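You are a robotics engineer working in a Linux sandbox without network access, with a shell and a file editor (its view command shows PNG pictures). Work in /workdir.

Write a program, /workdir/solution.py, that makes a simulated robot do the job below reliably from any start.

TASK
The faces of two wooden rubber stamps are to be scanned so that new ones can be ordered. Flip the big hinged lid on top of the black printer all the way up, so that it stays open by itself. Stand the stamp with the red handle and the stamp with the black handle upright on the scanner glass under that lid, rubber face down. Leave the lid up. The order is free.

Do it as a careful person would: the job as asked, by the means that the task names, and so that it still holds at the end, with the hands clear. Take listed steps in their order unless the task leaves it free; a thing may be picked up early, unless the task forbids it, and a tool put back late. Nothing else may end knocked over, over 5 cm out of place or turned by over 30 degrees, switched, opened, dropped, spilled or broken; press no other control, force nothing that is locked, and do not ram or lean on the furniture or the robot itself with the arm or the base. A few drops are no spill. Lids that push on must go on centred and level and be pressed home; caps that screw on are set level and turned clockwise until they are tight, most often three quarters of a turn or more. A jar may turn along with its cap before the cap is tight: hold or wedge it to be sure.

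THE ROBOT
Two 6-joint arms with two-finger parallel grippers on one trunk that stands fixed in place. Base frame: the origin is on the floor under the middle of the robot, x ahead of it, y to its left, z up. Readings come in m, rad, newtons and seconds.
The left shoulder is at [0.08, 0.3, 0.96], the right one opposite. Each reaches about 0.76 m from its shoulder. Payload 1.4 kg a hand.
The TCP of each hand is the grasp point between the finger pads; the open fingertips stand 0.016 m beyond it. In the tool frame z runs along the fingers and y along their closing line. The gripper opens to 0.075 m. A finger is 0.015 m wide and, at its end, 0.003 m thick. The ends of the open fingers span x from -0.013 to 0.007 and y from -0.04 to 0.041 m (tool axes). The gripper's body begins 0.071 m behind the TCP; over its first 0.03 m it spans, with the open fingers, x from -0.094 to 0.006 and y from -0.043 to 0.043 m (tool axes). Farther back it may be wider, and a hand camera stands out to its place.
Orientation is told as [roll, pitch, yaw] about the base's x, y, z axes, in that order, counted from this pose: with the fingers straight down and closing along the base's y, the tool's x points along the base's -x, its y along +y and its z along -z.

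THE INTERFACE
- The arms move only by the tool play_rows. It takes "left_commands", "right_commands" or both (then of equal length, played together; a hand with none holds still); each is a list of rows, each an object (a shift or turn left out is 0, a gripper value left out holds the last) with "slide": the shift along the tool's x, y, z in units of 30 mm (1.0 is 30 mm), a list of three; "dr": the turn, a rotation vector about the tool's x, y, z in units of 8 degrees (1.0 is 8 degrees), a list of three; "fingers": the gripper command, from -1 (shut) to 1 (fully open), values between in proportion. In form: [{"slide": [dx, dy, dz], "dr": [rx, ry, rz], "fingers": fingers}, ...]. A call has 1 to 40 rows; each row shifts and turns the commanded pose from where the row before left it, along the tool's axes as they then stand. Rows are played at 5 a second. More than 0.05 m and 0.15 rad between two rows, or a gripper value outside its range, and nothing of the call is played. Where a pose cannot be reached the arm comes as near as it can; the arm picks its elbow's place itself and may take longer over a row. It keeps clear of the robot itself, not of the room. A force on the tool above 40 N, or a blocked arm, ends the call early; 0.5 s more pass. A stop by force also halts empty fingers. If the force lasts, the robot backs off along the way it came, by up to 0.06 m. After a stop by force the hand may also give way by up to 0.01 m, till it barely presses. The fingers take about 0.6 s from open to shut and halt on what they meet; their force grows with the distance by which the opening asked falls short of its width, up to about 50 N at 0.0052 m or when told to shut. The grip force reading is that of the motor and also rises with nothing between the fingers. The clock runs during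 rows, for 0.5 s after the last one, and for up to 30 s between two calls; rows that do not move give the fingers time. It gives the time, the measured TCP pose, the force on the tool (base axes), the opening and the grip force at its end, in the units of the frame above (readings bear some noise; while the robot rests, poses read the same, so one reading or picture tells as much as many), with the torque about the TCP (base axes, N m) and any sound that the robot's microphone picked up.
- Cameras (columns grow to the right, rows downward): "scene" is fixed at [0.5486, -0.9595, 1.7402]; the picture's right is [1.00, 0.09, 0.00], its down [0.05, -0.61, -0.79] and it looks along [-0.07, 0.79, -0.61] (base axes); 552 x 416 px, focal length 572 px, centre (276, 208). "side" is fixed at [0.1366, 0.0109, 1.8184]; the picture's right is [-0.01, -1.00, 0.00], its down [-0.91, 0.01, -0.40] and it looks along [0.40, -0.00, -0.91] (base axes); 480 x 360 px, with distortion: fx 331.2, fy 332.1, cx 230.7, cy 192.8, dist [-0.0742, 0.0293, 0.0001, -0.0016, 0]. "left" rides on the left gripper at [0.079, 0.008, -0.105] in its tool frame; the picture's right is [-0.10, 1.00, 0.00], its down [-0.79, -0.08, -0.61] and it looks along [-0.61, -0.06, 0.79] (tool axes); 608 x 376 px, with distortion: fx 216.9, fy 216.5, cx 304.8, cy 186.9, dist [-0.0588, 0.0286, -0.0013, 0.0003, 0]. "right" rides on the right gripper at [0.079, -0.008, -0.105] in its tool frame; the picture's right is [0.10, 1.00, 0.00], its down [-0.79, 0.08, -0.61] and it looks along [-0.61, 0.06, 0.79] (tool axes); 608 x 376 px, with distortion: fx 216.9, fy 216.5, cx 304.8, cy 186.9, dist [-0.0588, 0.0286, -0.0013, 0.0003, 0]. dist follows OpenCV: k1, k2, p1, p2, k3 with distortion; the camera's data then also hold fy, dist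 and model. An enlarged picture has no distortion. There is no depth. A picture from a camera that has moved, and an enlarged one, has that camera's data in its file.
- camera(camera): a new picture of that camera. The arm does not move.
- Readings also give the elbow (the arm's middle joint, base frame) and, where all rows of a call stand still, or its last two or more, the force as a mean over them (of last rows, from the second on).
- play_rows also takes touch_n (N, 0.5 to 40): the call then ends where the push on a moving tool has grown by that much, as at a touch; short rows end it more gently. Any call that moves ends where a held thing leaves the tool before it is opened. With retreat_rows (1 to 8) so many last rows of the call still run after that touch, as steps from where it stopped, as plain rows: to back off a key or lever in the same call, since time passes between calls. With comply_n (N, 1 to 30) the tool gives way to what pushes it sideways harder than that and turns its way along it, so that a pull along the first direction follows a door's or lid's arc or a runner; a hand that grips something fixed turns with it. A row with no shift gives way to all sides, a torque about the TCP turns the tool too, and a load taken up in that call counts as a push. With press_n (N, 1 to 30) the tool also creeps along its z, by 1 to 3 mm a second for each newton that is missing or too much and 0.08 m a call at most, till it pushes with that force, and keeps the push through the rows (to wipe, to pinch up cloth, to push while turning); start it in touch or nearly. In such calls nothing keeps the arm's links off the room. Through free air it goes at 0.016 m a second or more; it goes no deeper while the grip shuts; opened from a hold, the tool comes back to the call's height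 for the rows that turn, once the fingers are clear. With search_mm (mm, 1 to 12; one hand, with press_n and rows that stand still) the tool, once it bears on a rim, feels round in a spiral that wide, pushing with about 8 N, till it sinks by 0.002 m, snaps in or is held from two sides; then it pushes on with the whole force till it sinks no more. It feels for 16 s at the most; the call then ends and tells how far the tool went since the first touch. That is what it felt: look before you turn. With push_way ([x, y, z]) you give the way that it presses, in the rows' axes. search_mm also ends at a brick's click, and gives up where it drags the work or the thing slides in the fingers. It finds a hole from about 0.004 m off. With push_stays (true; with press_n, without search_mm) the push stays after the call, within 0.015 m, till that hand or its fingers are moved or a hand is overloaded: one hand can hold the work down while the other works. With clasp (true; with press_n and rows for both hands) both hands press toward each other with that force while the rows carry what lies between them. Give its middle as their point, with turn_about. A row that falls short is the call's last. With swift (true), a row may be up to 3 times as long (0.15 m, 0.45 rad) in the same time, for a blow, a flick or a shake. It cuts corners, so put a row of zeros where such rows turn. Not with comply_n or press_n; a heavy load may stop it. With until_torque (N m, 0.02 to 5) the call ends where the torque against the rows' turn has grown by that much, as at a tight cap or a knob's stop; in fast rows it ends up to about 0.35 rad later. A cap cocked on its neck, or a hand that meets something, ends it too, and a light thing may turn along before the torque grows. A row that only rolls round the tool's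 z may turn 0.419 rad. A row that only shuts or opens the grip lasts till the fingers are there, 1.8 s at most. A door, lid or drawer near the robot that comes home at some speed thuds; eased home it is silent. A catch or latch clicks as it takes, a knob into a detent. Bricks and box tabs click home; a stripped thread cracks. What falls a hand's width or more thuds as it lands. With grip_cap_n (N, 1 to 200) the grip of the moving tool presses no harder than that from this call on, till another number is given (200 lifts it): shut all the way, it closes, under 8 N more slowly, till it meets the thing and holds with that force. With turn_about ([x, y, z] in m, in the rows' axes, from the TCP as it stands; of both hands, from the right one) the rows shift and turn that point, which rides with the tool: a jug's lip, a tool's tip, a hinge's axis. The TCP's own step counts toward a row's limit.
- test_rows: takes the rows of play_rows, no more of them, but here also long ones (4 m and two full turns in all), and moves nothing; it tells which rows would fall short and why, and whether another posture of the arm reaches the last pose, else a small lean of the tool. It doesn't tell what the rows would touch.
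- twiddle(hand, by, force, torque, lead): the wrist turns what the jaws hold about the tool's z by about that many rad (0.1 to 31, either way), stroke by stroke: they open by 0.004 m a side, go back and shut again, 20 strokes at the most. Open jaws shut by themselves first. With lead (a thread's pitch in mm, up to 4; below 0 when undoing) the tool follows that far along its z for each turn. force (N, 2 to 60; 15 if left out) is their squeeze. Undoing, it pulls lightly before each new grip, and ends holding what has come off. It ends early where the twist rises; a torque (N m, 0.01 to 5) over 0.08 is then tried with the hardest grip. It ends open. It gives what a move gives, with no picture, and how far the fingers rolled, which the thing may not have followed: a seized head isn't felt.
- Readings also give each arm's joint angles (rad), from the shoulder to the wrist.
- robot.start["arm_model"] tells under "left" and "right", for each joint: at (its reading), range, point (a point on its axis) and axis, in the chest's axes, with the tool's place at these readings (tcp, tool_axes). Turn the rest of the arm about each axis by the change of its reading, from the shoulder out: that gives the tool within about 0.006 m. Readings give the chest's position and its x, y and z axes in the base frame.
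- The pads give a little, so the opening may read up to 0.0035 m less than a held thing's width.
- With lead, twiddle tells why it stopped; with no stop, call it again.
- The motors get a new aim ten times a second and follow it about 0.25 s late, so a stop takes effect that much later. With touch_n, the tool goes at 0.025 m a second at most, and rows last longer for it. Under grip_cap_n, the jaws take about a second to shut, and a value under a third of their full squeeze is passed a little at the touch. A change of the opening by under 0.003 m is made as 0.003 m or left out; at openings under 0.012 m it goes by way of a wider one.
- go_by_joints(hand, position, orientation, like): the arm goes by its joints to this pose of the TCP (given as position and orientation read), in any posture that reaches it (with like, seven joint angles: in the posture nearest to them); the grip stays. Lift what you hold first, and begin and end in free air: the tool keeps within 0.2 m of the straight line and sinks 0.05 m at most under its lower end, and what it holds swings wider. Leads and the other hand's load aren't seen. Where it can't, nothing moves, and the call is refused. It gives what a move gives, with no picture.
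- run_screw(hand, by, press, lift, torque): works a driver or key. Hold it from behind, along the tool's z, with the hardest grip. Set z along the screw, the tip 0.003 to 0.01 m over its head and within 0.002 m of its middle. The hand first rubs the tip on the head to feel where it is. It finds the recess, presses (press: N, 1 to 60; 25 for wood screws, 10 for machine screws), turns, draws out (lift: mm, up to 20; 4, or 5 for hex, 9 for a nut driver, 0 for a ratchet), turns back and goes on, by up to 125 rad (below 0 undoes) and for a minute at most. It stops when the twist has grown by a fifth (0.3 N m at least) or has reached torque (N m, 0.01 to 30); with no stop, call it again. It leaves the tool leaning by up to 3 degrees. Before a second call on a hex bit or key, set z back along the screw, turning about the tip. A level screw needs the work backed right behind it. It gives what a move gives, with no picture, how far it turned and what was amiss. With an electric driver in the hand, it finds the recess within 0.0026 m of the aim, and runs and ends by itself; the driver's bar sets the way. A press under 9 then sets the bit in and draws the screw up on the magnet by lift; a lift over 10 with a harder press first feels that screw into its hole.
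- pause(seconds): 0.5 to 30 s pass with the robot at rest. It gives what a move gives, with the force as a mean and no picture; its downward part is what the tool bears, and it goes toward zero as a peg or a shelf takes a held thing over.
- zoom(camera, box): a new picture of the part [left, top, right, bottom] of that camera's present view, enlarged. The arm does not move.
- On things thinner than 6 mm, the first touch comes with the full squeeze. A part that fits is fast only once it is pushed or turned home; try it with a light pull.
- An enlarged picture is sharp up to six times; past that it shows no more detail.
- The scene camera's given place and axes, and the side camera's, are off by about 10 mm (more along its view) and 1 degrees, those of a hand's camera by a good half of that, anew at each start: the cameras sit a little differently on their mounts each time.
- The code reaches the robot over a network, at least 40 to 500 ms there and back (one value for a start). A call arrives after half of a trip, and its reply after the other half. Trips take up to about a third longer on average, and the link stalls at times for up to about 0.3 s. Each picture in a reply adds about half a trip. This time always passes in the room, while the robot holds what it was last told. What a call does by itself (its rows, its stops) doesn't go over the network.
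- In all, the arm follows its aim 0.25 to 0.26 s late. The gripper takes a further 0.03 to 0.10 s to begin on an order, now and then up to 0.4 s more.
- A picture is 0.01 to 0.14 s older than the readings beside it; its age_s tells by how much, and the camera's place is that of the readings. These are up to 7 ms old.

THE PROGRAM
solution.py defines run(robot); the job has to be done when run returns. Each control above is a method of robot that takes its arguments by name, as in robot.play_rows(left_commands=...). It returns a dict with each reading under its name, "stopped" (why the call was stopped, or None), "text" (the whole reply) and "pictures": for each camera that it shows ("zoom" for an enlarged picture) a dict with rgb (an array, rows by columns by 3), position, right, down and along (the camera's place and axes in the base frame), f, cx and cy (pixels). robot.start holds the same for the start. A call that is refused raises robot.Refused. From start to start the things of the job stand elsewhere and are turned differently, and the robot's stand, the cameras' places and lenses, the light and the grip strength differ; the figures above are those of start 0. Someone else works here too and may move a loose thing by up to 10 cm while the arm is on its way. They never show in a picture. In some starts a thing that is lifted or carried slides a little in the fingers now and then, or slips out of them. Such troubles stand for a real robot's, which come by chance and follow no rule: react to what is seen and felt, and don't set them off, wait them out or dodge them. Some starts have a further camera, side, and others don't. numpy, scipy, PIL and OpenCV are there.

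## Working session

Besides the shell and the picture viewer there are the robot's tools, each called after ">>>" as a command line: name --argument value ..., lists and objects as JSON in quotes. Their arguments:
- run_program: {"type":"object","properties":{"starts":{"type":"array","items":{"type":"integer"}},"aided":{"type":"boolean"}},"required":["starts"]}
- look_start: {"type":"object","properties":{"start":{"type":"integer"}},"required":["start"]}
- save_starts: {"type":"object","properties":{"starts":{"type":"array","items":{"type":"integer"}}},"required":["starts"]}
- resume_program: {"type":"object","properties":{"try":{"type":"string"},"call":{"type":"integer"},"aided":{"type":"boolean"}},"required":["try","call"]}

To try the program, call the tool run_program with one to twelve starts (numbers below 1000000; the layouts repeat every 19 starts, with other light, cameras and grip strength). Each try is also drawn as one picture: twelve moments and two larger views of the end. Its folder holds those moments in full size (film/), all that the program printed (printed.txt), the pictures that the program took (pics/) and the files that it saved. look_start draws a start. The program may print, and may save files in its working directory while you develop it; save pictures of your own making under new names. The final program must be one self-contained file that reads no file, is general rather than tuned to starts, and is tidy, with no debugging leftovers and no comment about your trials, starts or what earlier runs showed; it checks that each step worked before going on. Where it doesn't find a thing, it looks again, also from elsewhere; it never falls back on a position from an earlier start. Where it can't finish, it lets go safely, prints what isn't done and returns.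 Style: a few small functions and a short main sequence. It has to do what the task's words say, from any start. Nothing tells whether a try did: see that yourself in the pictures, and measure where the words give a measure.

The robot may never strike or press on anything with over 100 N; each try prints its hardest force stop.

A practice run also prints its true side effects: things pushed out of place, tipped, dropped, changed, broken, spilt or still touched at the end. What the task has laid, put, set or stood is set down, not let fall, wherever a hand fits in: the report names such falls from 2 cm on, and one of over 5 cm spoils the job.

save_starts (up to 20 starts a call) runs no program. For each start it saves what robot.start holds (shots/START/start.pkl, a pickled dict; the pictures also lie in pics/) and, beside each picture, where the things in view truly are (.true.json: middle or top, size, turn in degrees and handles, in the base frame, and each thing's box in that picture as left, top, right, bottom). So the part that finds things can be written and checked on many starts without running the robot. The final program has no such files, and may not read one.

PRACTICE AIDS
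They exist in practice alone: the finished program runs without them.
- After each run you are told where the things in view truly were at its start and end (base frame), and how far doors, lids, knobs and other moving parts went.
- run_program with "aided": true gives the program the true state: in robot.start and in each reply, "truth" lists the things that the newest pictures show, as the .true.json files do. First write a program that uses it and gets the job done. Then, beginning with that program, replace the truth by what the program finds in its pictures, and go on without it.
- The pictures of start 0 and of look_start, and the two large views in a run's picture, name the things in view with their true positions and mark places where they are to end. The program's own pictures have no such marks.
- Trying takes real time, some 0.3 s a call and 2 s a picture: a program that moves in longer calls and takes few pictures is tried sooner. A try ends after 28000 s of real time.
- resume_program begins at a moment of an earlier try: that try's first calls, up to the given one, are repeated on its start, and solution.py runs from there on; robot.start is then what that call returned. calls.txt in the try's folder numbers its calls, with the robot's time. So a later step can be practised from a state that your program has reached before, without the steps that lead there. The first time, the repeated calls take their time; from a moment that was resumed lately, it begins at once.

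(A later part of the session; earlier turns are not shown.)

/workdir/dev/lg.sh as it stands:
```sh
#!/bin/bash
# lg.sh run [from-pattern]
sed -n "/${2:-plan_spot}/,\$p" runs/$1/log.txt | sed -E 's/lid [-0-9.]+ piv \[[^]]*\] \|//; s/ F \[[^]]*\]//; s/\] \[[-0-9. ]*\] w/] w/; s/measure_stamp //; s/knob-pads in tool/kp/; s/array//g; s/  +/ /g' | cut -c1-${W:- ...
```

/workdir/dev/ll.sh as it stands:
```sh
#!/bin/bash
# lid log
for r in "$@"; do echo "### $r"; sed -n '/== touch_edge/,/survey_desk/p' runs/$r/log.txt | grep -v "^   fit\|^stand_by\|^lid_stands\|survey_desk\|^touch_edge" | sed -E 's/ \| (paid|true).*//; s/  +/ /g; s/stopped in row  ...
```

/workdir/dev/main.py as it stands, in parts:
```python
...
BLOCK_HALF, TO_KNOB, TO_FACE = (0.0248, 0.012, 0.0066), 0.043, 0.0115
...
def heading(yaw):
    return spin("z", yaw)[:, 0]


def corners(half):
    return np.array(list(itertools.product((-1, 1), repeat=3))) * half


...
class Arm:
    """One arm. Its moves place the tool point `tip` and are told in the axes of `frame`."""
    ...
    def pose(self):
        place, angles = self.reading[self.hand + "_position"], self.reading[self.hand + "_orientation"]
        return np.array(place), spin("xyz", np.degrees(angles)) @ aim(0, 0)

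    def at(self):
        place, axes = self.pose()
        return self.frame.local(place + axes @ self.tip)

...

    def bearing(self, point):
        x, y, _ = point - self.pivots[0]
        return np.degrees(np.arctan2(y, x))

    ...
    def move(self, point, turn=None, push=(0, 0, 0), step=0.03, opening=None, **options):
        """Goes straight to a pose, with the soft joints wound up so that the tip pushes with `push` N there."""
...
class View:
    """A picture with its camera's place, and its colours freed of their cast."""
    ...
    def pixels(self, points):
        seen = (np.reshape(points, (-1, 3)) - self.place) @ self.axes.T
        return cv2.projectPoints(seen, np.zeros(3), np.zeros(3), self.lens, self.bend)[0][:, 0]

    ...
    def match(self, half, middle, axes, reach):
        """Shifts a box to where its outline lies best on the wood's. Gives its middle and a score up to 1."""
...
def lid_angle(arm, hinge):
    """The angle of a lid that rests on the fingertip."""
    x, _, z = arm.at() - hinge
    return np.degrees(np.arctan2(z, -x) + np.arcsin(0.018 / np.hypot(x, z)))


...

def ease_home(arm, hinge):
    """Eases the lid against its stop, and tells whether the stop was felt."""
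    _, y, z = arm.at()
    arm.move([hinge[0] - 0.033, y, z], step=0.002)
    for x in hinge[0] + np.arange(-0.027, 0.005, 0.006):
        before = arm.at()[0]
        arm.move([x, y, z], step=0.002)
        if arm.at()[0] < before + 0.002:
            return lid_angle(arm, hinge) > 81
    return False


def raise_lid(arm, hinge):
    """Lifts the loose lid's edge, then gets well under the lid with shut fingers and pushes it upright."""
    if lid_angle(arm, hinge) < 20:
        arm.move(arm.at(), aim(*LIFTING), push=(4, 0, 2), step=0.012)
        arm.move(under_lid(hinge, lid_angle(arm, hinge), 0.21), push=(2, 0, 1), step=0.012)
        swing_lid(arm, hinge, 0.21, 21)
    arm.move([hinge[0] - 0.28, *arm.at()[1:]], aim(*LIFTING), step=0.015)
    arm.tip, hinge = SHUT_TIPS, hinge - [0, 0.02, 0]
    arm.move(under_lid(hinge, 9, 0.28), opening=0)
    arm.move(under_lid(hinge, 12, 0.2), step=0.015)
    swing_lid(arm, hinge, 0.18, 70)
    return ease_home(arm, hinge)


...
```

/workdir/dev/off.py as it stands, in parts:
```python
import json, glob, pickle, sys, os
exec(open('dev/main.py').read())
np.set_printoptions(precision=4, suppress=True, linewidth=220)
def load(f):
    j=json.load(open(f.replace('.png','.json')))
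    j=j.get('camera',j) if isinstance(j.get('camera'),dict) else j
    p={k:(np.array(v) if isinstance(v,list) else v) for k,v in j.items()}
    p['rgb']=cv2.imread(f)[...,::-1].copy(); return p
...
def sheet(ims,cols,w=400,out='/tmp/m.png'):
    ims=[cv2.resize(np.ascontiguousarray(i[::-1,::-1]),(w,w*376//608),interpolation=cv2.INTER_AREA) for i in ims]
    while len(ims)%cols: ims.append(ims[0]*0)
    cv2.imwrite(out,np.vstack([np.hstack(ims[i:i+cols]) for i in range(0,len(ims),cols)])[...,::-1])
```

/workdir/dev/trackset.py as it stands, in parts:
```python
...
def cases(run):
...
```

```bash
cd /workdir; W=150 dev/ll.sh 026_start46 026_start48 026_start50 | grep -v "^open_lid"
```

```text
### 026_start46
== touch_edge 0.008074068055186016
15 x pr:444 t74 [ 0.0619 -0.0833 0.1806] e [-1.6 1.2 -6.3] F [-0. 0. -2.] el98 lid 35.0 0.846
== pr True
raise_lid:491 t76 [-0.0141 -0.0824 0.1797] e [ 2.6 0.7 -1.1] F [4. 2. 0.] el107 lid 35.0 0.846
raise_lid:493 t79 [-0.018 -0.1018 0.0283] e [-1.6 2.2 5.9] F [1. 0. 1.] el122 lid 35.0 0.846
raise_lid:494 t81 [ 0.0609 -0.1029 0.0256] e [-2.8 1.2 5.1] F [-8. -2. 5.] el102 lid 35.0 0.846
sw:467 t83 [ 0.0962 -0.101 0.0751] e [ -2.3 1.3 -10.8] F [ 2. 0. -4.] el91 lid 35.0 0.846
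sw:467 t85 [ 0.1159 -0.0991 0.0807] e [ -4.4 4.4 -36.5] F [-0. 2. -7.] el95 lid 35.3 0.846
sw:467 t87 [ 0.1227 -0.0999 0.0818] e [ -8.5 3.6 -65.4] F [-8. 1. -3.] el94 lid 36.7 0.846
sw:467 t88 [ 0.1284 -0.0998 0.0915] e [ -6.1 3.5 -86.6] F [-6. -0. -8.] el94 lid 39.9 0.846
sw:467 t90 [ 0.1395 -0.0999 0.1124] e [ -1.5 4.5 -91. ] F [-6. -0. -7.] el92 lid 47.4 0.846
sw:467 t91 [ 0.1592 -0.1008 0.1424] e [ 1.1 6.6 -70.6] F [-1. 2. -5.] el87 lid 58.2 0.846
sw:467 t93 [ 0.1891 -0.101 0.1598] e [ -1. 11.4 -39.5] F [-10. -0. -1.] el76 lid 69.3 0.846
ease_home:476 t100 [ 0.2259 -0.0996 0.1716] e [-3.9 1.5 11.4] F [-13. -1. 2.] el57 lid 81.2 0.846
ease_home:479 t102 [ 0.2312 -0.0989 0.1728] e [-4.7 2.1 12.6] F [-12. -1. 0.] el54 lid 83.0 0.846
ease_home:479 t103 [ 0.2379 -0.099 0.174 ] e [-4. 2.1 13.7] F [-9. 0. 1.] el49 lid 85.2 0.846
ease_home:479 t105 [ 0.2439 -0.0989 0.1749] e [-4. 2.2 14.6] F [-17. -1. 1.] el44 lid 87.1 0.846
ease_home:479 t106 [ 0.2471 -0.0984 0.1785] e [-6.8 2.9 17.7] F [-3. 1. 2.] el40 STOP3 the force on the tool passed its limit at 40 N (the reading lid
ease_home:479 t109 [ 0.2484 -0.098 0.1778] e [-11.5 3.6 16.8] F [-5. 0. -1.] el38 STOP7 the force on the tool passed its limit at 40 N (the reading li
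== raise_lid True
== lid_stands True
== lid_stands True
### 026_start48
== touch_edge -0.0021198416344889543
12 x pr:444 t52 [ 0.0087 -0.0928 0.0474] e [-28.9 -3. -87.7] F [-2. 0. 1.] el95 STOP2 the arm was blocked (hand on something outside); the comman lid 
== pr True
raise_lid:488 t53 [ 0.0205 -0.085 0.0636] e [ 1.2 3. -6.6] F [1. 1. 1.] el103 lid 18.2 0.846
raise_lid:489 t54 [ 0.0482 -0.0797 0.0552] e [ -4.7 3.5 -11.2] F [-10. -4. 2.] el93 lid 18.3 0.846
sw:467 t56 [ 0.0504 -0.0805 0.0571] e [ -7.5 4.3 -44.8] F [-10. -3. -5.] el90 lid 18.3 0.846
sw:467 t57 [ 0.0512 -0.0802 0.0589] e [ -8.6 4.6 -57.2] F [-1. 2. -6.] el90 lid 18.7 0.846
sw:467 t58 [ 0.0529 -0.0803 0.0626] e [ -8.5 4.5 -66.5] F [-6. 0. -6.] el90 lid 19.6 0.846
sw:467 t58 [ 0.0558 -0.0802 0.074 ] e [ -7.3 4.5 -65.6] F [ 3. 4. -8.] el89 lid 22.7 0.846
raise_lid:491 t61 [-0.021 -0.0776 0.0638] e [ 6. 2.1 -10.2] F [ 4. 1. -0.] el110 lid 23.3 0.846
raise_lid:493 t62 [-0.0202 -0.1018 0.0337] e [6.2 2.8 2.2] F [-2. 1. 4.] el115 lid 23.3 0.846
raise_lid:494 t64 [ 0.056 -0.1007 0.0336] e [2.4 4. 4.1] F [-6. -2. 2.] el95 lid 23.3 0.846
sw:467 t65 [ 0.0799 -0.0985 0.056 ] e [ -7.7 5.1 -35.8] F [-8. -2. -3.] el87 lid 28.6 0.846
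sw:467 t67 [ 0.0977 -0.0937 0.0681] e [ -1. 9.7 -58.7] F [ 5. 4. -6.] el89 lid 29.7 0.846
sw:467 t68 [ 0.1056 -0.0924 0.0848] e [ -2.9 12. -74.9] F [ 5. 6. -8.] el91 lid 32.6 0.846
sw:467 t69 [ 0.1172 -0.0926 0.105 ] e [ -1.3 13.7 -84. ] F [-5. 1. -7.] el91 lid 40.5 0.846
sw:467 t70 [ 0.1344 -0.0941 0.1282] e [ 1.3 15.9 -81. ] F [-6. 1. -6.] el89 lid 50.5 0.846
sw:467 t72 [ 0.1591 -0.0948 0.1506] e [ 2.7 20.2 -63. ] F [-11. -0. -3.] el83 lid 62.3 0.846
sw:467 t73 [ 0.1872 -0.0951 0.1658] e [ 0.8 25.5 -35.8] F [-14. 0. -0.] el72 lid 73.7 0.846
ease_home:476 t79 [ 0.2196 -0.0906 0.1737] e [0.1 4.4 7.3] F [-11. -2. 0.] el54 lid 85.3 0.846
ease_home:479 t80 [ 0.2255 -0.0907 0.1746] e [-0.1 4.3 8.2] F [-12. -2. 1.] el50 lid 87.3 0.846
ease_home:479 t82 [ 0.2299 -0.0902 0.1747] e [-1.6 4.9 8.1] F [-24. -4. -0.] el46 lid 88.0 0.849
ease_home:479 t83 [ 0.229 -0.0898 0.177 ] e [-8.5 5.7 9.9] F [ 2. 0. -2.] el45 STOP2 the force on the tool passed its limit at 49 N (the reading lid 8
== raise_lid True
== lid_stands True
== lid_stands True
### 026_start50
== touch_edge -0.010901622139748707
12 x pr:444 t48 [ 0.0037 -0.0463 0.053 ] e [-22.5 -3.2 -43.6] F [-14. -2. -5.] el112 lid 14.8 0.745
== pr True
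raise_lid:488 t50 [ 0.0054 -0.045 0.0607] e [-6.5 -2.2 -7.2] F [-3. 1. 1.] el120 lid 16.8 0.745
raise_lid:489 t51 [ 0.0338 -0.0404 0.0533] e [-8.7 -0.4 -5.6] F [-6. -4. -0.] el114 lid 17.0 0.745
sw:467 t52 [ 0.0365 -0.0412 0.0554] e [-11.9 0.8 -39.7] F [-4. 0. -8.] el111 lid 17.0 0.745
sw:467 t53 [ 0.0392 -0.0413 0.0644] e [-11.6 0.4 -42.7] F [-3. 3. -8.] el111 lid 19.3 0.745
sw:467 t54 [ 0.0407 -0.0416 0.0702] e [-11.7 -0.2 -44.5] F [-4. 0. -7.] el111 lid 21.0 0.745
raise_lid:491 t56 [-0.0337 -0.04 0.0681] e [ 2.4 1.7 -2. ] F [ 4. 3. -2.] el125 lid 21.5 0.745
raise_lid:493 t57 [-0.0345 -0.0581 0.0368] e [0.8 3.4 5.3] F [-2. 0. 2.] el130 lid 21.5 0.745
raise_lid:494 t59 [ 0.0423 -0.0614 0.0342] e [-2.5 0.1 4.7] F [-4. -2. 2.] el116 lid 21.5 0.745
sw:467 t61 [ 0.0652 -0.0595 0.0482] e [-12.9 0.6 -35.7] F [-6. -2. -6.] el110 lid 24.8 0.745
sw:467 t62 [ 0.0812 -0.0555 0.0731] e [ -6.3 3.7 -41.7] F [ 2. 4. -7.] el112 lid 29.8 0.745
sw:467 t63 [ 0.0933 -0.0526 0.0956] e [ -8.1 7.7 -52.9] F [-0. 4. -6.] el116 lid 34.4 0.745
sw:467 t64 [ 0.1118 -0.0538 0.1259] e [ -4.4 9.3 -51.3] F [-0. 4. -6.] el117 lid 46.2 0.745
sw:467 t66 [ 0.1363 -0.057 0.1468] e [ -4.6 11. -46.8] F [-11. -1. -2.] el115 lid 57.7 0.745
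sw:467 t67 [ 0.1655 -0.0582 0.166 ] e [ -4.5 15.1 -30.3] F [-11. -1. -0.] el109 lid 70.5 0.745
sw:467 t68 [ 0.1754 -0.0587 0.1709] e [ -5.7 16.7 -23.5] F [-10. -1. 0.] el107 lid 74.6 0.745
ease_home:476 t73 [ 0.206 -0.0569 0.1782] e [-5.1 1.8 6.9] F [-9. -2. 1.] el97 lid 85.9 0.745
ease_home:479 t74 [ 0.2121 -0.0566 0.179 ] e [-5. 2.1 7.7] F [-12. -3. 0.] el95 lid 88.0 0.745
ease_home:479 t75 [ 0.2143 -0.0567 0.1783] e [-8.8 2. 6.9] F [-27. -6. 2.] el94 lid 88.0 0.747
ease_home:479 t76 [ 0.2142 -0.0556 0.1819] e [-14.8 3.2 10.2] F [ 1. 1. -2.] el94 STOP3 the force on the tool passed its limit at 40 N (the reading li
== raise_lid True
== lid_stands True
== lid_stands True
```

```bash
cd /workdir; python3 - <<'EOF'
s=open('dev/main.py').read()
a=s.index('def ease_home'); b=s.index('def raise_lid')
s=s[:a]+'''def ease_home(arm, hinge):
    """Eases the lid against its stop, and tells whether the stop was felt."""
    (_, y, z), efforts = arm.at(), []
    for x in hinge[0] + np.arange(-0.039, -0.003, 0.003):
        moved = arm.move([x, y, z], step=0.0015)
        efforts.append([x - arm.at()[0], -arm.force()[0]])
        if len(efforts) > 1 and (not moved or (efforts[-1] - np.median(efforts[:-1], axis=0) > [0.0025, 8]).any()):
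            return lid_angle(arm, hinge) > 81
    return False


'''+s[b:]
s=s.replace('''    def bearing(self, point):''','''    def force(self):
        return self.reading[self.hand + "_ft_force"] @ self.frame.axes

    def bearing(self, point):''')
open('dev/main.py','w').write(s)
EOF
W=150 dev/lg.sh 026_start50 survey_desk | sed -E 's/ \| true.*//' | awk 'NR<14 || (NR>48 && NR<100)'
```

```text
== survey_desk {'red': ([0.3488, 0.1678, 0.7315]), 'black': ([0.4978, 0.3601, 0.7315])}
== plan_spot (([ 0.5743, -0.0581, 0.842 ]), 48)
stand_by:156 t92 [0.476 0.3568 0.882 ] e [-2. -0.6 0.5] w 0.0464 el102 paid [0.348, 0.164, 0.754] y-153 t0
 fit [0.4904 0.3647 0.7559] up [-0.19 0.14 0.97] yaw 34 misfit 0.59
== close_in False
withdraw:611 t93 [0.4759 0.3573 0.882 ] e [-2.1 -0.1 0.5] w 0.0464 el102 paid [0.348, 0.164, 0.754] y-153 t0
withdraw:612 t95 [0.4449 0.3524 0.9245] e [ 3.7 -0.1 -2.5] w 0.0464 el105 paid [0.348, 0.164, 0.754] y-153 t0
withdraw:613 t96 [0.4063 0.3458 0.9933] e [ 1. -1.2 -6.7] w 0.0464 el100 paid [0.348, 0.164, 0.754] y-153 t0
stand_by:156 t98 [0.3641 0.2588 0.9884] e [ 4.1 -1.2 -1.5] w 0.0 el105 paid [0.348, 0.164, 0.754] y-153 t0
 fit [0.3491 0.1676 0.7324] up [0.02 0.01 1. ] yaw 26 misfit 0.15
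 fit [0.4976 0.3596 0.7414] up [0.05 0.02 1. ] yaw 33 misfit 0.2
 fit [0.4878 0.54 0.7066] up [0.55 0.09 0.83] yaw 114 misfit 2.33
== survey_desk {'red': ([0.3491, 0.1676, 0.7315]), 'black': ([0.4976, 0.3596, 0.7315])}
== follow ('black', 'shift', ([-1.7, 0.9, 1.6]), 'kp', ([-0.1, -0.7, -4.1]))
carry:600 t133 [0.4854 0.0088 0.9357] e [1.3 4. 1.5] w 0.0223 el98 paid [0.348, 0.164, 0.754] y-153 t0
 match [0.4806 0.0086 0.8954] 0.51
== follow ('black', 'shift', ([0.2, 0.1, 1.5]), 'kp', ([-1. , -1.7, -2.8]))
carry:600 t135 [ 0.5475 -0.0345 0.9311] e [2. 3.6 1.9] w 0.0223 el73 paid [0.348, 0.164, 0.754] y-153 t0
 match [ 0.5429 -0.0348 0.8914] 0.51
== follow ('black', 'shift', ([0.2, 0. , 2. ]), 'kp', ([-1.4, -1.7, -3.1]))
set_down:580 t138 [ 0.5766 -0.0546 0.9159] e [2.3 3.5 3.7] w 0.0223 el59 paid [0.348, 0.164, 0.754] y-153 t0
set_down:584 t138 [ 0.5763 -0.0546 0.9135] e [1.9 3.5 5.3] w 0.0223 el59 paid [0.348, 0.164, 0.754] y-153 t0
set_down:584 t139 [ 0.577 -0.0549 0.9116] e [2.6 3.2 7.4] w 0.0223 el59 paid [0.348, 0.164, 0.754] y-153 t0
set_down:584 t140 [ 0.5777 -0.0557 0.9088] e [3.4 2.4 8.6] w 0.0223 el59 paid [0.348, 0.164, 0.754] y-153 t0
set_down:584 t141 [ 0.578 -0.0556 0.9043] e [3.6 2.5 8.1] w 0.0223 el60 paid [0.348, 0.164, 0.754] y-153 t0
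set_down:584 t142 [ 0.5783 -0.0554 0.9007] e [3.9 2.7 8.5] w 0.0223 el60 paid [0.348, 0.164, 0.754] y-153 t0
set_down:584 t142 [ 0.5784 -0.0559 0.8968] e [4. 2.2 8.6] w 0.0223 el61 paid [0.348, 0.164, 0.754] y-153 t0
set_down:584 t143 [ 0.5798 -0.0566 0.8956] e [ 5.5 1.5 11.3] w 0.0223 el61 paid [0.348, 0.164, 0.754] y-153 t0
withdraw:611 t145 [ 0.5802 -0.0562 0.8958] e [ 5.9 1.9 11.5] w 0.0464 el61 paid [0.348, 0.164, 0.754] y-153 t0
withdraw:612 t147 [ 0.5557 -0.0367 0.9345] e [ 4.3 -0.4 -6.2] w 0.0464 el69 paid [0.348, 0.164, 0.754] y-153 t0
withdraw:613 t149 [ 0.5277 -0.0141 0.9961] e [ 5.1 -0.1 -3.9] w 0.0464 el72 paid [0.348, 0.164, 0.754] y-153 t0
stand_by:156 t150 [0.4886 0.0085 1.0219] e [ 4.6 3.7 -11.6] w 0.0215 el64 paid [0.348, 0.164, 0.754] y-153 t0
 fit [ 0.4198 -0.1156 0.9013] up [-0. -0.62 0.78] yaw 167 misfit 0.48
 fit [ 0.5728 -0.0538 0.8603] up [0.02 0.01 1. ] yaw 170 misfit 0.11
== survey_glass {'black': ([ 0.5728, -0.0538, 0.8603])}
stand_by:156 t153 [0.3631 0.2604 0.9886] e [ 3.1 0.4 -1.4] w 0.0 el106 paid [0.348, 0.164, 0.754] y-153 t0
 fit [0.3492 0.1682 0.7328] up [0.03 0.01 1. ] yaw 26 misfit 0.16
 fit [0.588 0.6821 0.5565] up [-0. 0.88 0.47] yaw 164 misfit 2.17
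== survey_desk {'red': ([0.3492, 0.1682, 0.7315])}
== plan_spot (([ 0.6143, -0.0001, 0.842 ]), 48)
stand_by:156 t155 [0.3322 0.1765 0.8846] e [ 1.2 -0. 3.1] w 0.0457 el132 paid [0.348, 0.164, 0.754] y-153 t0
 fit [0.3499 0.1621 0.7307] up [-0. 0.02 1. ] yaw 27 misfit 0.16
close_in:562 t157 [0.2977 0.1893 0.8622] e [ 2.2 0.4 -1.5] w 0.0457 el164 paid [0.348, 0.164, 0.754] y-153 t0
close_in:563 t158 [0.3005 0.1878 0.8599] e [-31.2 16.1 56.2] w 0.0457 el165 paid [0.348, 0.164, 0.754] y-153 t0
 match [0.3515 0.1619 0.7306] 0.73
== follow ('red', 'shift', ([ 1.6, -0.2, -0.2]), 'kp', ([26.3, -0.7, 99.9]))
close_in:572 t159 [0.3004 0.1879 0.8598] e [-64. 32.5 113.5] w 0.0457 el165 paid [0.348, 0.164, 0.754] y-153 t0
close_in:573 t160 [0.3004 0.1879 0.8598] e [-82.1 41.1 143.5] w 0.0457 el165 paid [0.348, 0.164, 0.754] y-153 t0
 match [0.3515 0.1619 0.7306] 0.73
== follow ('red', 'shift', ([0., 0., 0.]), 'kp', ([26.2, -0.7, 99.9]))
close_in:572 t162 [0.3003 0.1879 0.8597] e [-115. 57.6 200.7] w 0.0457 el165 paid [0.348, 0.164, 0.754] y-153 t0
close_in:573 t162 [0.3003 0.1879 0.8596] e [-133.1 66.2 230.6] w 0.0457 el165 paid [0.348, 0.164, 0.754] y-153 t0
 match [0.3516 0.1621 0.7309] 0.74
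== follow ('red', 'shift', ([0.1, 0.2, 0.3]), 'kp', ([25.7, -0.4, 99.7]))
close_in:572 t164 [0.3003 0.1879 0.8596] e [-166.2 82.4 287.4] w 0.0457 el165 paid [0.348, 0.164, 0.754] y-153 t0
close_in:573 t164 [0.3002 0.188 0.8595] e [-184.4 91.1 317.3] w 0.0457 el165 paid [0.348, 0.164, 0.754] y-153 t0
 match [0.3515 0.1619 0.7305] 0.73
== follow ('red', 'shift', ([-0.1, -0.2, -0.3]), 'kp', ([25.8, -0.7, 99.9]))
close_in:572 t166 [0.3002 0.188 0.8595] e [-217.5 107.6 374.3] w 0.0457 el165 paid [0.348, 0.164, 0.754] y-153 t0
close_in:573 t167 [0.3002 0.188 0.8594] e [-235.5 116.2 404.2] w 0.0457 el165 paid [0.348, 0.164, 0.754] y-153 t0
 match [0.3515 0.1619 0.7305] 0.73
== follow ('red', 'shift', ([0., 0., 0.]), 'kp', ([25.7, -0.7, 99.8]))
close_in:572 t171 [0.4325 0.1234 1.0071] e [-237.9 117.3 403.1] w 0.0457 el124 paid [0.348, 0.164, 0.754] y-153 t0
close_in:573 t175 [0.3606 0.1566 0.8822] e [-235.6 114.5 404.1] w 0.0457 el157 paid [0.348, 0.164, 0.754] y-153 t0
```

```bash
cd /workdir; grep -n "" runs/026_start50/calls.txt | sed -n '125,140p' | cut -c1-300; W=150 dev/lg.sh 026_start50 survey_desk | sed -E 's/ \| true.*//' | awk 'NR>=14 && NR<=32 || NR>=100' | head -60; ls runs/026_start50/pics | grep png | tr '\n' ' '; cat dev/mont.py
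```

```text
125:125 143.3 s play_rows
126:126 144.9 s play_rows
127:127 147.3 s play_rows
128:128 148.6 s play_rows
129:129 149.7 s play_rows
130:130 149.8 s camera
131:131 149.9 s zoom
132:132 150.2 s zoom
133:133 152.9 s play_rows
134:134 153.0 s camera
135:135 153.2 s zoom
136:136 153.4 s zoom
137:137 155.2 s play_rows
138:138 155.3 s camera
139:139 155.5 s zoom
140:140 157.3 s play_rows
== plan_spot (([ 0.5743, -0.0581, 0.842 ]), 48)
stand_by:156 t101 [0.4754 0.3555 0.8826] e [-2.3 -1.5 1.1] w 0.0456 el102 paid [0.348, 0.164, 0.754] y-153 t0
 fit [0.4906 0.3648 0.7559] up [-0.26 0.09 0.96] yaw 35 misfit 0.56
== close_in False
withdraw:611 t102 [0.4755 0.3555 0.8827] e [-2.2 -1.4 1.2] w 0.0456 el102 paid [0.348, 0.164, 0.754] y-153 t0
withdraw:612 t104 [0.4454 0.3518 0.9245] e [ 4.6 0.9 -3.2] w 0.0456 el105 paid [0.348, 0.164, 0.754] y-153 t0
withdraw:613 t106 [0.4062 0.3458 0.9934] e [ 0.5 -0.7 -6.5] w 0.0456 el99 paid [0.348, 0.164, 0.754] y-153 t0
stand_by:156 t107 [0.3633 0.2614 0.9885] e [ 3.3 1.4 -1.5] w 0.0 el106 paid [0.348, 0.164, 0.754] y-153 t0
 fit [0.349 0.1674 0.7319] up [0.03 0.01 1. ] yaw 26 misfit 0.17
 fit [0.4975 0.3603 0.7408] up [0.05 0.02 1. ] yaw 33 misfit 0.2
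 fit [0.5754 0.6605 0.5795] up [-0.06 0.68 0.73] yaw 132 misfit 2.16
== survey_desk {'red': ([0.349 , 0.1674, 0.7315]), 'black': ([0.4975, 0.3603, 0.7315])}
== plan_spot (([ 0.5743, -0.0581, 0.842 ]), 48)
stand_by:156 t110 [0.4736 0.3569 0.8836] e [-4.1 -0.7 2.1] w 0.0462 el103 paid [0.348, 0.164, 0.754] y-153 t0
 fit [0.5012 0.3645 0.7354] up [0.05 0.03 1. ] yaw 33 misfit 0.19
close_in:562 t112 [0.4452 0.3579 0.8662] e [ 1.2 0.6 -2.1] w 0.0462 el138 paid [0.348, 0.164, 0.754] y-153 t0
close_in:563 t114 [0.4812 0.3631 0.809 ] e [-2.4 -0. 0.7] w 0.0462 el134 paid [0.348, 0.164, 0.754] y-153 t0
 match [0.504 0.364 0.7295] 0.61
== follow ('black', 'shift', ([ 2.8, -0.5, -5.9]), 'kp', ([10.4, -1.3, 43.1]))
 match [0.3193 0.146 0.7245] 0.0
== follow None
== close_in False
withdraw:611 t176 [0.3605 0.1566 0.8821] e [-235.7 114.5 404. ] w 0.0457 el157 paid [0.348, 0.164, 0.754] y-153 t0
withdraw:612 t183 [0.1694 0.245 1.1945] e [-159.3 73.3 267.3] w 0.0457 el84 paid [0.348, 0.164, 0.754] y-153 t0
withdraw:613 t183 [0.1695 0.2458 1.1944] e [ 36.3 -16.4 194.3] w 0.0457 el84 paid [0.348, 0.164, 0.754] y-153 t0
stand_by:156 t185 [0.2514 0.2458 1.1909] e [-108. -14. 200.1] w 0.0108 el75 paid [0.348, 0.164, 0.754] y-153 t0
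stand_by:156 t186 [0.3281 0.2284 1.2195] e [-151.3 -21.4 228.6] w 0.0 el56 paid [0.348, 0.164, 0.754] y-153 t0
stand_by:156 t188 [0.3088 0.2159 1.2138] e [-20.7 65.4 212.4] w 0.0 el59 paid [0.348, 0.164, 0.754] y-153 t0
stand_by:156 t189 [0.3493 0.3422 1.207 ] e [-70.1 -17.5 205.8] w 0.0 el56 paid [0.348, 0.164, 0.754] y-153 t0
stand_by:156 t192 [0.2797 0.141 1.2244] e [-105.5 111.6 203.2] w 0.0 el56 paid [0.348, 0.164, 0.754] y-153 t0
== survey_desk {}
run:647 t195 [0.2417 0.4021 1.1527] e [-137.3 101.3 131.8] w 0.0 el97 paid [0.348, 0.164, 0.754] y-153 t0
000_left.png 000_right.png 000_scene.png 000_side.png 002_left.png 004_left.png 007_left.png 008_zoom.png 072_left.png 076_left.png 078_left.png 079_zoom.png 080_zoom.png 081_zoom.png 084_left.png 085_zoom.png 091_left.png 092_zoom.png 093_zoom.png 094_zoom.png 096_left.png 097_zoom.png 103_left.png 104_zoom.png 105_zoom.png 106_zoom.png 109_left.png 110_zoom.png 113_left.png 114_zoom.png 118_left.png 119_zoom.png 122_left.png 123_zoom.png 128_left.png 129_zoom.png 131_left.png 132_zoom.png 135_left.png 136_zoom.png 138_left.png 139_zoom.png 154_left.png 155_zoom.png 156_zoom.png 158_left.png 159_zoom.png 160_zoom.png 162_left.png 163_zoom.png 167_left.png 168_zoom.png 171_left.png 172_zoom.png 175_left.png 176_zoom.png 179_left.png 180_zoom.png 184_left.png 185_zoom.png 189_left.png 190_zoom.png 196_left.png 198_left.png 200_left.png 202_left.png 204_left.png import sys, os
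from PIL import Image, ImageDraw
# usage: mont.py out cols width files...   env G gamma, FLIP=1 turns by 180
out,cols,w=sys.argv[1],int(sys.argv[2]),int(sys.argv[3]); fs=sys.argv[4:]
g=float(os.environ.get('G',1))
ims=[Image.open(f).convert('RGB') for f in fs]
ims=[im.resize((w,int(im.height*w/im.width)),Image.LANCZOS).point(lambda v:int(255*(v/255)**g)) for im in ims]
if os.environ.get('FLIP'): ims=[im.rotate(int(os.environ['FLIP']),expand=True) for im in ims]
w=max(im.width for im in ims)
H=max(im.height for im in ims); rows=(len(ims)+cols-1)//cols
M=Image.new('RGB',(w*cols,H*rows))
for k,im in enumerate(ims):
    p=fs[k].split('/')
    ImageDraw.Draw(im).text((3,3),(p[-3] if len(p)>2 else '')+'/'+p[-1],fill=(0,255,0))
    M.paste(im,((k%cols)*w,(k//cols)*H))
M.save(out)
```

```bash
cd /workdir; FLIP=180 python3 dev/mont.py /tmp/m.png 3 420 runs/026_start50/pics/{084_left,085_zoom,097_zoom,109_left,110_zoom,160_zoom}.png; head -c 1500 runs/026_start50/calls.txt | head -12; python3 - <<'EOF'
import pickle,numpy as np
s=pickle.load(open('shots/0/start.pkl','rb'))
m=s['arm_model']['left']
for k in m: print(k, np.round(np.array(m[k]),3).tolist())
print(np.degrees(m['range']).round())
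print(s['text'][:1500])
EOF
```

```text
1 2.8 s play_rows
2 2.9 s camera
3 4.9 s play_rows
4 5.0 s camera
5 7.1 s play_rows
6 7.2 s camera
7 7.4 s zoom
8 10.1 s play_rows
9 12.7 s play_rows
10 14.5 s play_rows
11 17.9 s play_rows
12 19.5 s play_rows
at [0.004, 0.467, 0.0, 1.627, 1.046, 1.58, -0.005]
range [[-2.583, 3.019], [-1.536, 2.059], [0.0, 0.0], [0.035, 3.054], [-1.536, 1.536], [0.035, 3.107], [-2.059, 2.059]]
point [[0.06, 0.3, -0.041], [0.08, 0.3, 0.0], [0.08, 0.3, 0.0], [0.199, 0.299, 0.236], [0.441, 0.298, 0.166], [0.481, 0.298, 0.092], [0.441, 0.299, 0.056]]
axis [[0.0, 0.0, -1.0], [0.004, 1.0, 0.0], [0.0, 0.0, 0.0], [0.004, 1.0, 0.0], [0.004, 1.0, 0.0], [1.0, -0.004, 0.002], [-0.002, -0.009, 1.0]]Traceback (most recent call last):
    return bound(*args, **kwds)
numpy._core._exceptions._UFuncOutputCastingError: Cannot cast ufunc 'multiply' output from dtype('float64') to dtype('bool') with casting rule 'same_kind'

During handling of the above exception, another exception occurred:

Traceback (most recent call last):
  File "<stdin>", line 4, in <module>
numpy._core._exceptions._UFuncOutputCastingError: Cannot cast ufunc 'multiply' output from dtype('float64') to dtype('bool') with casting rule 'same_kind'
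```

View /tmp/m.png

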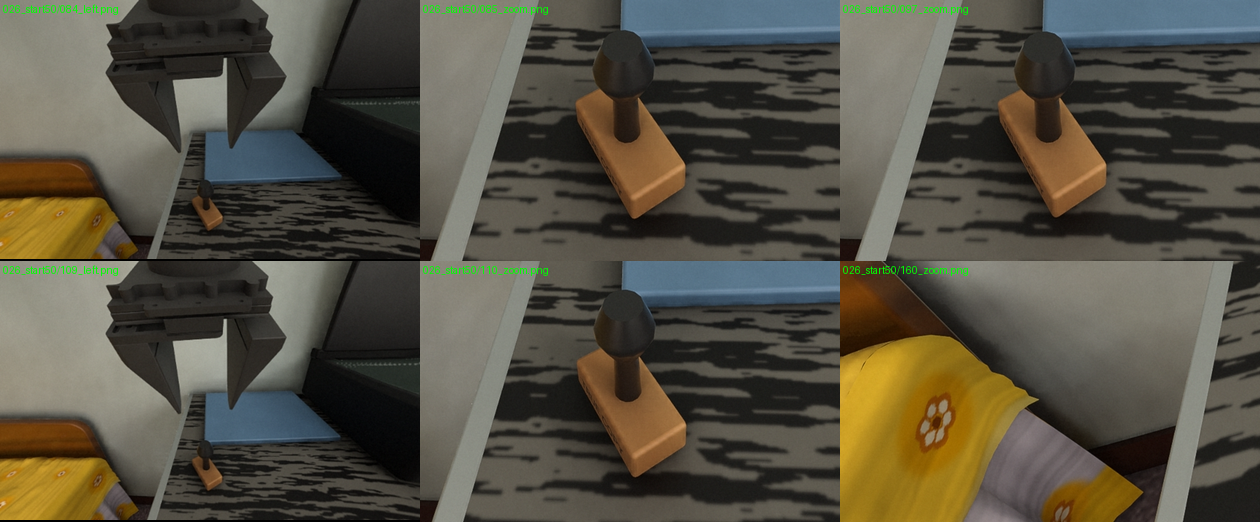

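```bash
cd /workdir; cat > dev/probe1.py <<'EOF'

def run(robot):
    left = Arm(robot, "left"); left.reading = robot.pause(seconds=0.5); left.command = left.pose()
    print(left.at(), np.degrees(left.reading["left_joint angles"]).round())
    p, R = left.pose()
    rows = [{"slide": (np.array([0.036, -0.018, -0.06]) @ R / 5 / 0.03).tolist()}] * 5
    print(robot.test_rows(left_commands=rows)["text"])
    r = robot.play_rows(left_commands=rows)
    print({k: v for k, v in r.items() if k not in ("pictures", "truth", "arm_model")})
EOF
cat dev/main.py dev/probe1.py > solution.py
```

```text
(no output)
```

>>> resume_program --try "026_start50" --call 140

```text
start 50: the program ran to its end; ended at 159 s after 3 calls; force stops 1, the hardest at 40 N; side effects: none; picture: runs/027_start50/film.png
truly, at the start (base frame, m): scanner lid middle [0.614, -0.07, 0.855], turned to -0.0 degrees (shut 0.0, open 88.0); paid stamp middle [0.348, 0.164, 0.754], turned -153.0 degrees; scanner glass top [0.613, -0.07, 0.842], turned -90.0 degrees; true copy stamp middle [0.504, 0.362, 0.754], turned -147.0 degrees; printer power key middle [0.511, -0.254, 0.864], slid to -0.0 (shut 0.0, open 0.002); printer copy key middle [0.537, -0.254, 0.864], slid to -0.0 (shut 0.0, open 0.002); printer test page key middle [0.563, -0.254, 0.864], slid to -0.0 (shut 0.0, open 0.002); handwritten note middle [0.495, -0.404, 0.75], its own corners [[0.402, -0.452, 0.75], [0.576, -0.471, 0.75], [0.588, -0.356, 0.75], [0.414, -0.338, 0.75]], 100% lying open; printer head cleaning key middle [0.589, -0.254, 0.864], slid to -0.0 (shut 0.0, open 0.002); printer output flap middle [0.485, -0.102, 0.787], turned to 0.0 degrees (shut 0.0, open 88.0); paper slip middle [0.374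, -0.095, 0.72], its own corners [[0.365, -0.145, 0.72], [0.424, -0.08, 0.72], [0.384, -0.044, 0.72], [0.325, -0.109, 0.72]], 100% lying open; usb lead middle [0.494, -0.543, 0.768]; paper cassette middle [0.559, -0.102, 0.734], slid to 0.0 (shut 0.0, open 0.165); wad of copy paper middle [0.573, -0.102, 0.733], turned -90.0 degrees; printer plug middle [0.661, -0.421, 0.784], turned 12.0 degrees; printer cord middle [0.68, -0.338, 0.763]
truly, at the end (base frame, m): scanner lid middle [0.738, -0.069, 0.987], turned to 88.0 degrees (shut 0.0, open 88.0); paid stamp middle [0.348, 0.164, 0.754], turned -153.0 degrees; scanner glass top [0.623, -0.069, 0.842], turned -90.0 degrees; true copy stamp middle [0.574, -0.053, 0.876], turned 171.0 degrees; printer power key middle [0.521, -0.253, 0.864], slid to -0.0 (shut 0.0, open 0.002); printer copy key middle [0.547, -0.253, 0.864], slid to -0.0 (shut 0.0, open 0.002); printer test page key middle [0.573, -0.253, 0.864], slid to -0.0 (shut 0.0, open 0.002); printer head cleaning key middle [0.599, -0.253, 0.864], slid to -0.0 (shut 0.0, open 0.002); handwritten note middle [0.495, -0.404, 0.75], its own corners [[0.402, -0.452, 0.75], [0.576, -0.47, 0.75], [0.588, -0.356, 0.75], [0.414, -0.338, 0.75]], 100% lying open; printer output flap middle [0.495, -0.101, 0.787], turned to 0.0 degrees (shut 0.0, open 88.0); paper slip middle [0.374, -0.095, 0.72], its own corners [[0.365, -0.145, 0.72], [0.424, -0.08, 0.72], [0.384, -0.044, 0.72], [0.325, -0.109, 0.72]], 100% lying open; power strip switch middle [0.617, -0.426, 0.783], turned to 12.0 degrees (shut -12.0, open 12.0); usb lead middle [0.494, -0.543, 0.768]; printer plug middle [0.661, -0.418, 0.784], turned 9.0 degrees; power strip middle [0.661, -0.418, 0.765], turned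 9.0 degrees; printer cord middle [0.687, -0.336, 0.763]
truly, parts that move: scanner lid turns from 0 (shut) to 88 (open) degrees: -0 at the start, -0 to 88 on the way, 88 at the end; printer power key slides from 0 (shut) to 2 (open) mm: -0 at the start, -0 to -0 on the way, -0 at the end; printer copy key slides from 0 (shut) to 2 (open) mm: -0 at the start, -0 to -0 on the way, -0 at the end; printer test page key slides from 0 (shut) to 2 (open) mm: -0 at the start, -0 to -0 on the way, -0 at the end; printer head cleaning key slides from 0 (shut) to 2 (open) mm: -0 at the start, -0 to -0 on the way, -0 at the end; printer output flap turns from 0 (shut) to 88 (open) degrees: 0 at the start, 0 to 0 on the way, 0 at the end; paper cassette slides from 0 (shut) to 165 (open) mm: 0 at the start, 0 to 0 on the way, 0 at the end; ink port flap turns from 0 (shut) to 100 (open) degrees: -0 at the start, -0 to -0 on the way, -0 at the end
[0.29781709 0.18895341 0.86293193] [ 25. -26.   0. 164.  -6.  90.   0.]
left hand would fall short: row 1, 2, 3, 4, 5 (row 1: the arm would meet the robot's body; short by 0.009 m and 0.0 rad; another posture of the arm reaches the last pose)
{'stopped': None, 'text': "t: 159.3\nleft_position: [0.2987, 0.1881, 0.8577]\nleft_orientation: [0.004, -0.846, -0.438]\nleft_ft_force: [1.0, 2.2, 2.4]\nleft_ft_torque: [0.0, 0.05, 0.0]\nleft_gripper_width: 0.0457\nleft_gripper_force: 0.0\nleft_joint angles: [0.443, -0.429, 0.0, 2.878, -0.152, 1.58, 0.003]\nleft_elbow: [-0.021, 0.3391, 1.2]\nleft hand out of reach, approached as far as the arm can: row 1 (row 1: the arm would meet the robot's body; short by 0.009 m and 0.0 rad)\nright_position: [0.3814, -0.3228, 1.0009]\nright_orientation: [-0.017, -0.597, 0.019]\nright_ft_force: [1.2, 0.3, -0.2]\nright_ft_torque: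 [-0.05, -0.05, -0.01]\nright_gripper_width: 0.0\nright_gripper_force: 0.0\nright_joint angles: [-0.079, -0.187, 0.0, 1.977, 0.754, 1.532, -0.08]\nright_elbow: [0.0311, -0.2978, 1.2189]\nleft joints allow a turn about the tool's z of: [1.745, -1.745]\nchest position: [0.0002, -0.0001, 0.9601]\nchest axes: [[1.0, 0.0, 0.0], [0.0, 1.0, 0.0], [0.0, 0.0, 1.0]]\nstops so far: 1, the hardest at 40 N", 't': 159.3, 'left_position': [0.2987, 0.1881, 0.8577], 'left_orientation': [0.004, -0.846, -0.438], 'left_ft_force': [1.0, 2.2, 2.4], 'left_ft_torque': [0.0, 0.05, 0.0], 'left_gripper_width': 0.0457, 'left_gripper_force': 0.0, 'left_joint angles': [0.443, -0.429, 0.0, 2.878, -0.152, 1.58, 0.003], 'left_elbow': [-0.021, 0.3391, 1.2], 'left hand out of reach, approached as far as the arm can': "row 1 (row 1: the arm would meet the robot's body; short by 0.009 m and 0.0 rad)", 'right_position': [0.3814, -0.3228, 1.0009], 'right_orientation': [-0.017, -0.597, 0.019], 'right_ft_force': [1.2, 0.3, -0.2], 'right_ft_torque': [-0.05, -0.05, -0.01], 'right_gripper_width': 0.0, 'right_gripper_force': 0.0, 'right_joint angles': [-0.079, -0.187, 0.0, 1.977, 0.754, 1.532, -0.08], 'right_elbow': [0.0311, -0.2978, 1.2189], "left joints allow a turn about the tool's z of": [1.745, -1.745], 'chest position': [0.0002, -0.0001, 0.9601], 'chest axes': [[1.0, 0.0, 0.0], [0.0, 1.0, 0.0], [0.0, 0.0, 1.0]], 'stops so far': '1, the hardest at 40 N'}
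```

```bash
cd /workdir; cat dev/off.py; echo ------; cat dev/trackset.py; cat runs/026_start50/pics/085_zoom.json; grep "calibrate_camera \[" runs/02[56]_*/log.txt
```

```text
import json, glob, pickle, sys, os
exec(open('dev/main.py').read())
np.set_printoptions(precision=4, suppress=True, linewidth=220)
def load(f):
    j=json.load(open(f.replace('.png','.json')))
    j=j.get('camera',j) if isinstance(j.get('camera'),dict) else j
    p={k:(np.array(v) if isinstance(v,list) else v) for k,v in j.items()}
    p['rgb']=cv2.imread(f)[...,::-1].copy(); return p
def overlay(p,shift=np.zeros(3)):
    v=View(p,shift); im=(255*(p['rgb']/255)**0.7).astype(np.uint8)
    for m,c in ((v.wood,(0,255,0)),(v.red,(255,0,255))):
        cv2.drawContours(im,[o[:,None] for o in outlines(m,30)],-1,c,1)
    return im
def sheet(ims,cols,w=400,out='/tmp/m.png'):
    ims=[cv2.resize(np.ascontiguousarray(i[::-1,::-1]),(w,w*376//608),interpolation=cv2.INTER_AREA) for i in ims]
    while len(ims)%cols: ims.append(ims[0]*0)
    cv2.imwrite(out,np.vstack([np.hstack(ims[i:i+cols]) for i in range(0,len(ims),cols)])[...,::-1])
------
# builds a list of (zoom picture, lens shift, prior middle, axes, result) from logged follow calls
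exec(open('dev/off.py').read())
import re
def nums(s): return np.array(re.findall(r'-?\d+\.?\d*(?:e-?\d+)?',s),float)
def cases(run):
    zooms=iter(sorted(glob.glob(f'runs/{run}/pics/*zoom.png'))); out=[]; shift=np.zeros(3); axes=None; held=False
    L=open(f'runs/{run}/log.txt').read().splitlines()
    for i,l in enumerate(L):
        if l.startswith('== calibrate'): shift=nums(l)/1000
        if l.startswith('carry'): held=True
        if l.startswith('close_in'): held=False
        if l.startswith('   fit'):
            z=next(zooms); n=nums(l[l.index('['):])
            if n[-1]<0.5:
                up=n[3:6]/np.linalg.norm(n[3:6]); x=heading(n[6]); x=x-up*(x@up)/up[2]*0; x[2]=-(x[:2]@up[:2])/up[2]; x/=np.linalg.norm(x)
                axes=np.c_[x,np.cross(up,x),up]; prior=n[:3]
        if l.startswith('   match'):
            z=next(zooms); n=nums(l)
            if not held: out.append((z,shift,prior,axes,n[:3],n[3]))
            prior=n[:3]
    return out
{"position": [0.3556, 0.3476, 0.9426], "right": [-0.0461, 0.9981, 0.0419], "down": [0.4581, -0.0162, 0.8887], "along": [0.8877, 0.0601, -0.4564], "f": 771.7, "cx": 292.3, "cy": 591.7, "age_s": 0.127}runs/025_start36/log.txt:== calibrate_camera [-0.2 -4.3 -6.6]
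runs/025_start40/log.txt:== calibrate_camera [-3.6 -1.5 -3.1]
runs/025_start42/log.txt:== calibrate_camera [1.7 1.9 7.9]
runs/025_start43/log.txt:== calibrate_camera [2.8 6.9 9.4]
runs/025_start44/log.txt:== calibrate_camera [ 5.1  2.5 -3.7]
runs/025_start45/log.txt:== calibrate_camera [-2.8 -1.   4. ]
runs/025_start46/log.txt:== calibrate_camera [ 3.7 -4.6  3.5]
runs/025_start47/log.txt:== calibrate_camera [ 4.6 -2.2  6.3]
runs/026_start46/log.txt:== calibrate_camera [ 3.  -4.9  3.8]
runs/026_start48/log.txt:== calibrate_camera [-1.1 -2.3  3.5]
runs/026_start49/log.txt:== calibrate_camera [ 3.  -1.4  8.6]
runs/026_start50/log.txt:== calibrate_camera [-2.5  3.3  1.9]
runs/026_start51/log.txt:== calibrate_camera [-4.1  1.2 -1.4]
runs/026_start53/log.txt:== calibrate_camera [-2.4  1.  11.3]
```

```bash
cd /workdir; cat > /tmp/t.py <<'EOF'
exec(open('dev/trackset.py').read())
ims=[]
for z,shift,prior,axes,m,sc in cases('025_start47'):
    p=load(z); v=View(p,shift)
    im=np.dstack([(255*(p['rgb']/255)**0.7).astype(np.uint8)]); im=np.ascontiguousarray(im)
    w=(v.woodiness*255).astype(np.uint8); w=np.dstack([w]*3)
    for I in (im,w):
        cv2.polylines(I,[cv2.convexHull(v.pixels(m+corners(BLOCK_HALF)@axes.T).astype(np.int32))],True,(0,255,0),1)
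    ims+= [im,w]; print(z,m,sc)
sheet(ims[6:14],4,320)
EOF
python3 /tmp/t.py
```

```text
runs/025_start47/pics/085_zoom.png [0.4729 0.2497 0.7369] 0.58
runs/025_start47/pics/090_zoom.png [0.4705 0.2455 0.7365] 0.56
runs/025_start47/pics/094_zoom.png [0.4721 0.2448 0.7368] 0.54
runs/025_start47/pics/135_zoom.png [0.5953 0.1506 0.736 ] 0.53
runs/025_start47/pics/138_zoom.png [0.5814 0.1497 0.7381] 0.71
runs/025_start47/pics/143_zoom.png [0.5934 0.1456 0.7364] 0.53
runs/025_start47/pics/147_zoom.png [0.5899 0.1468 0.7366] 0.56
```

View /tmp/m.png

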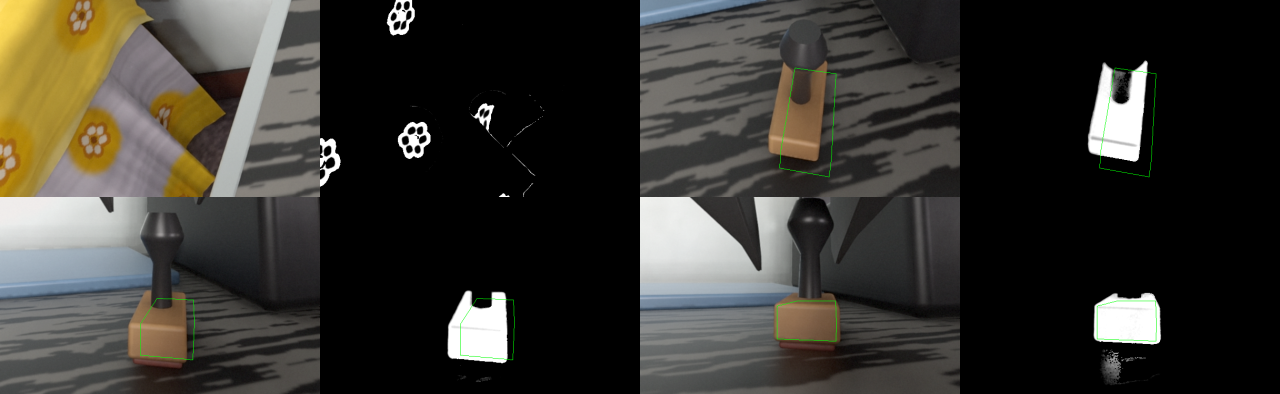

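```bash
cd /workdir; cat > dev/trackset.py <<'EOF'
# builds a list of (zoom picture, lens shift, prior middle, axes, result) from logged follow calls
exec(open('dev/off.py').read())
import re
def nums(s): return np.array(re.findall(r'-?\d+\.?\d*(?:e-?\d+)?',s),float)
def cases(run):
    zs=sorted(glob.glob(f'runs/{run}/pics/*zoom.png')); tm={}
    for l in open(f'runs/{run}/calls.txt'):
        a=l.split()
        if a[3]=='zoom': tm[len(tm)]=float(a[1])
    out=[]; shift=np.zeros(3); axes=None; held=False; t=0
    for l in open(f'runs/{run}/log.txt').read().splitlines():
        if l.startswith('== calibrate'): shift=nums(l)/1000
        if l.startswith('carry'): held=True
        if l.startswith('close_in'): held=False
        m=re.match(r'\w+:\d+ t(\d+)',l)
        if m: t=int(m[1])
        if l.startswith('   fit'):
            n=nums(l[l.index('['):])
            if n[-1]<0.4:
                up=n[3:6]/np.linalg.norm(n[3:6]); x=heading(n[6]); x[2]=-(x[:2]@up[:2])/up[2]; x/=np.linalg.norm(x)
                axes=np.c_[x,np.cross(up,x),up]; prior=n[:3]
        if l.startswith('   match'):
            k=min(tm,key=lambda k:abs(tm[k]-t-0.3)); n=nums(l)
            out.append((zs[k],shift,prior,axes,n[:3],n[3],held))
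            prior=n[:3]
    return out
EOF
cat > /tmp/t.py <<'EOF'
exec(open('dev/trackset.py').read())
ims=[]
for z,shift,prior,axes,m,sc,held in cases('025_start47'):
    if held: continue
    p=load(z); v=View(p,shift)
    im=np.dstack([(255*(p['rgb']/255)**0.7).astype(np.uint8)]); im=np.ascontiguousarray(im)
    w=(v.woodiness*255).astype(np.uint8); w=np.dstack([w]*3)
    for I in (im,w):
        cv2.polylines(I,[cv2.convexHull(v.pixels(m+corners(BLOCK_HALF)@axes.T).astype(np.int32))],True,(0,255,0),1)
    ims+= [im,w]; print(z,m,sc)
sheet(ims[6:14],4,320)
EOF
python3 /tmp/t.py
```

```text
runs/025_start47/pics/090_zoom.png [0.4729 0.2497 0.7369] 0.58
runs/025_start47/pics/094_zoom.png [0.4705 0.2455 0.7365] 0.56
runs/025_start47/pics/099_zoom.png [0.4721 0.2448 0.7368] 0.54
runs/025_start47/pics/143_zoom.png [0.5953 0.1506 0.736 ] 0.53
runs/025_start47/pics/147_zoom.png [0.5814 0.1497 0.7381] 0.71
runs/025_start47/pics/151_zoom.png [0.5934 0.1456 0.7364] 0.53
runs/025_start47/pics/156_zoom.png [0.5899 0.1468 0.7366] 0.56
```

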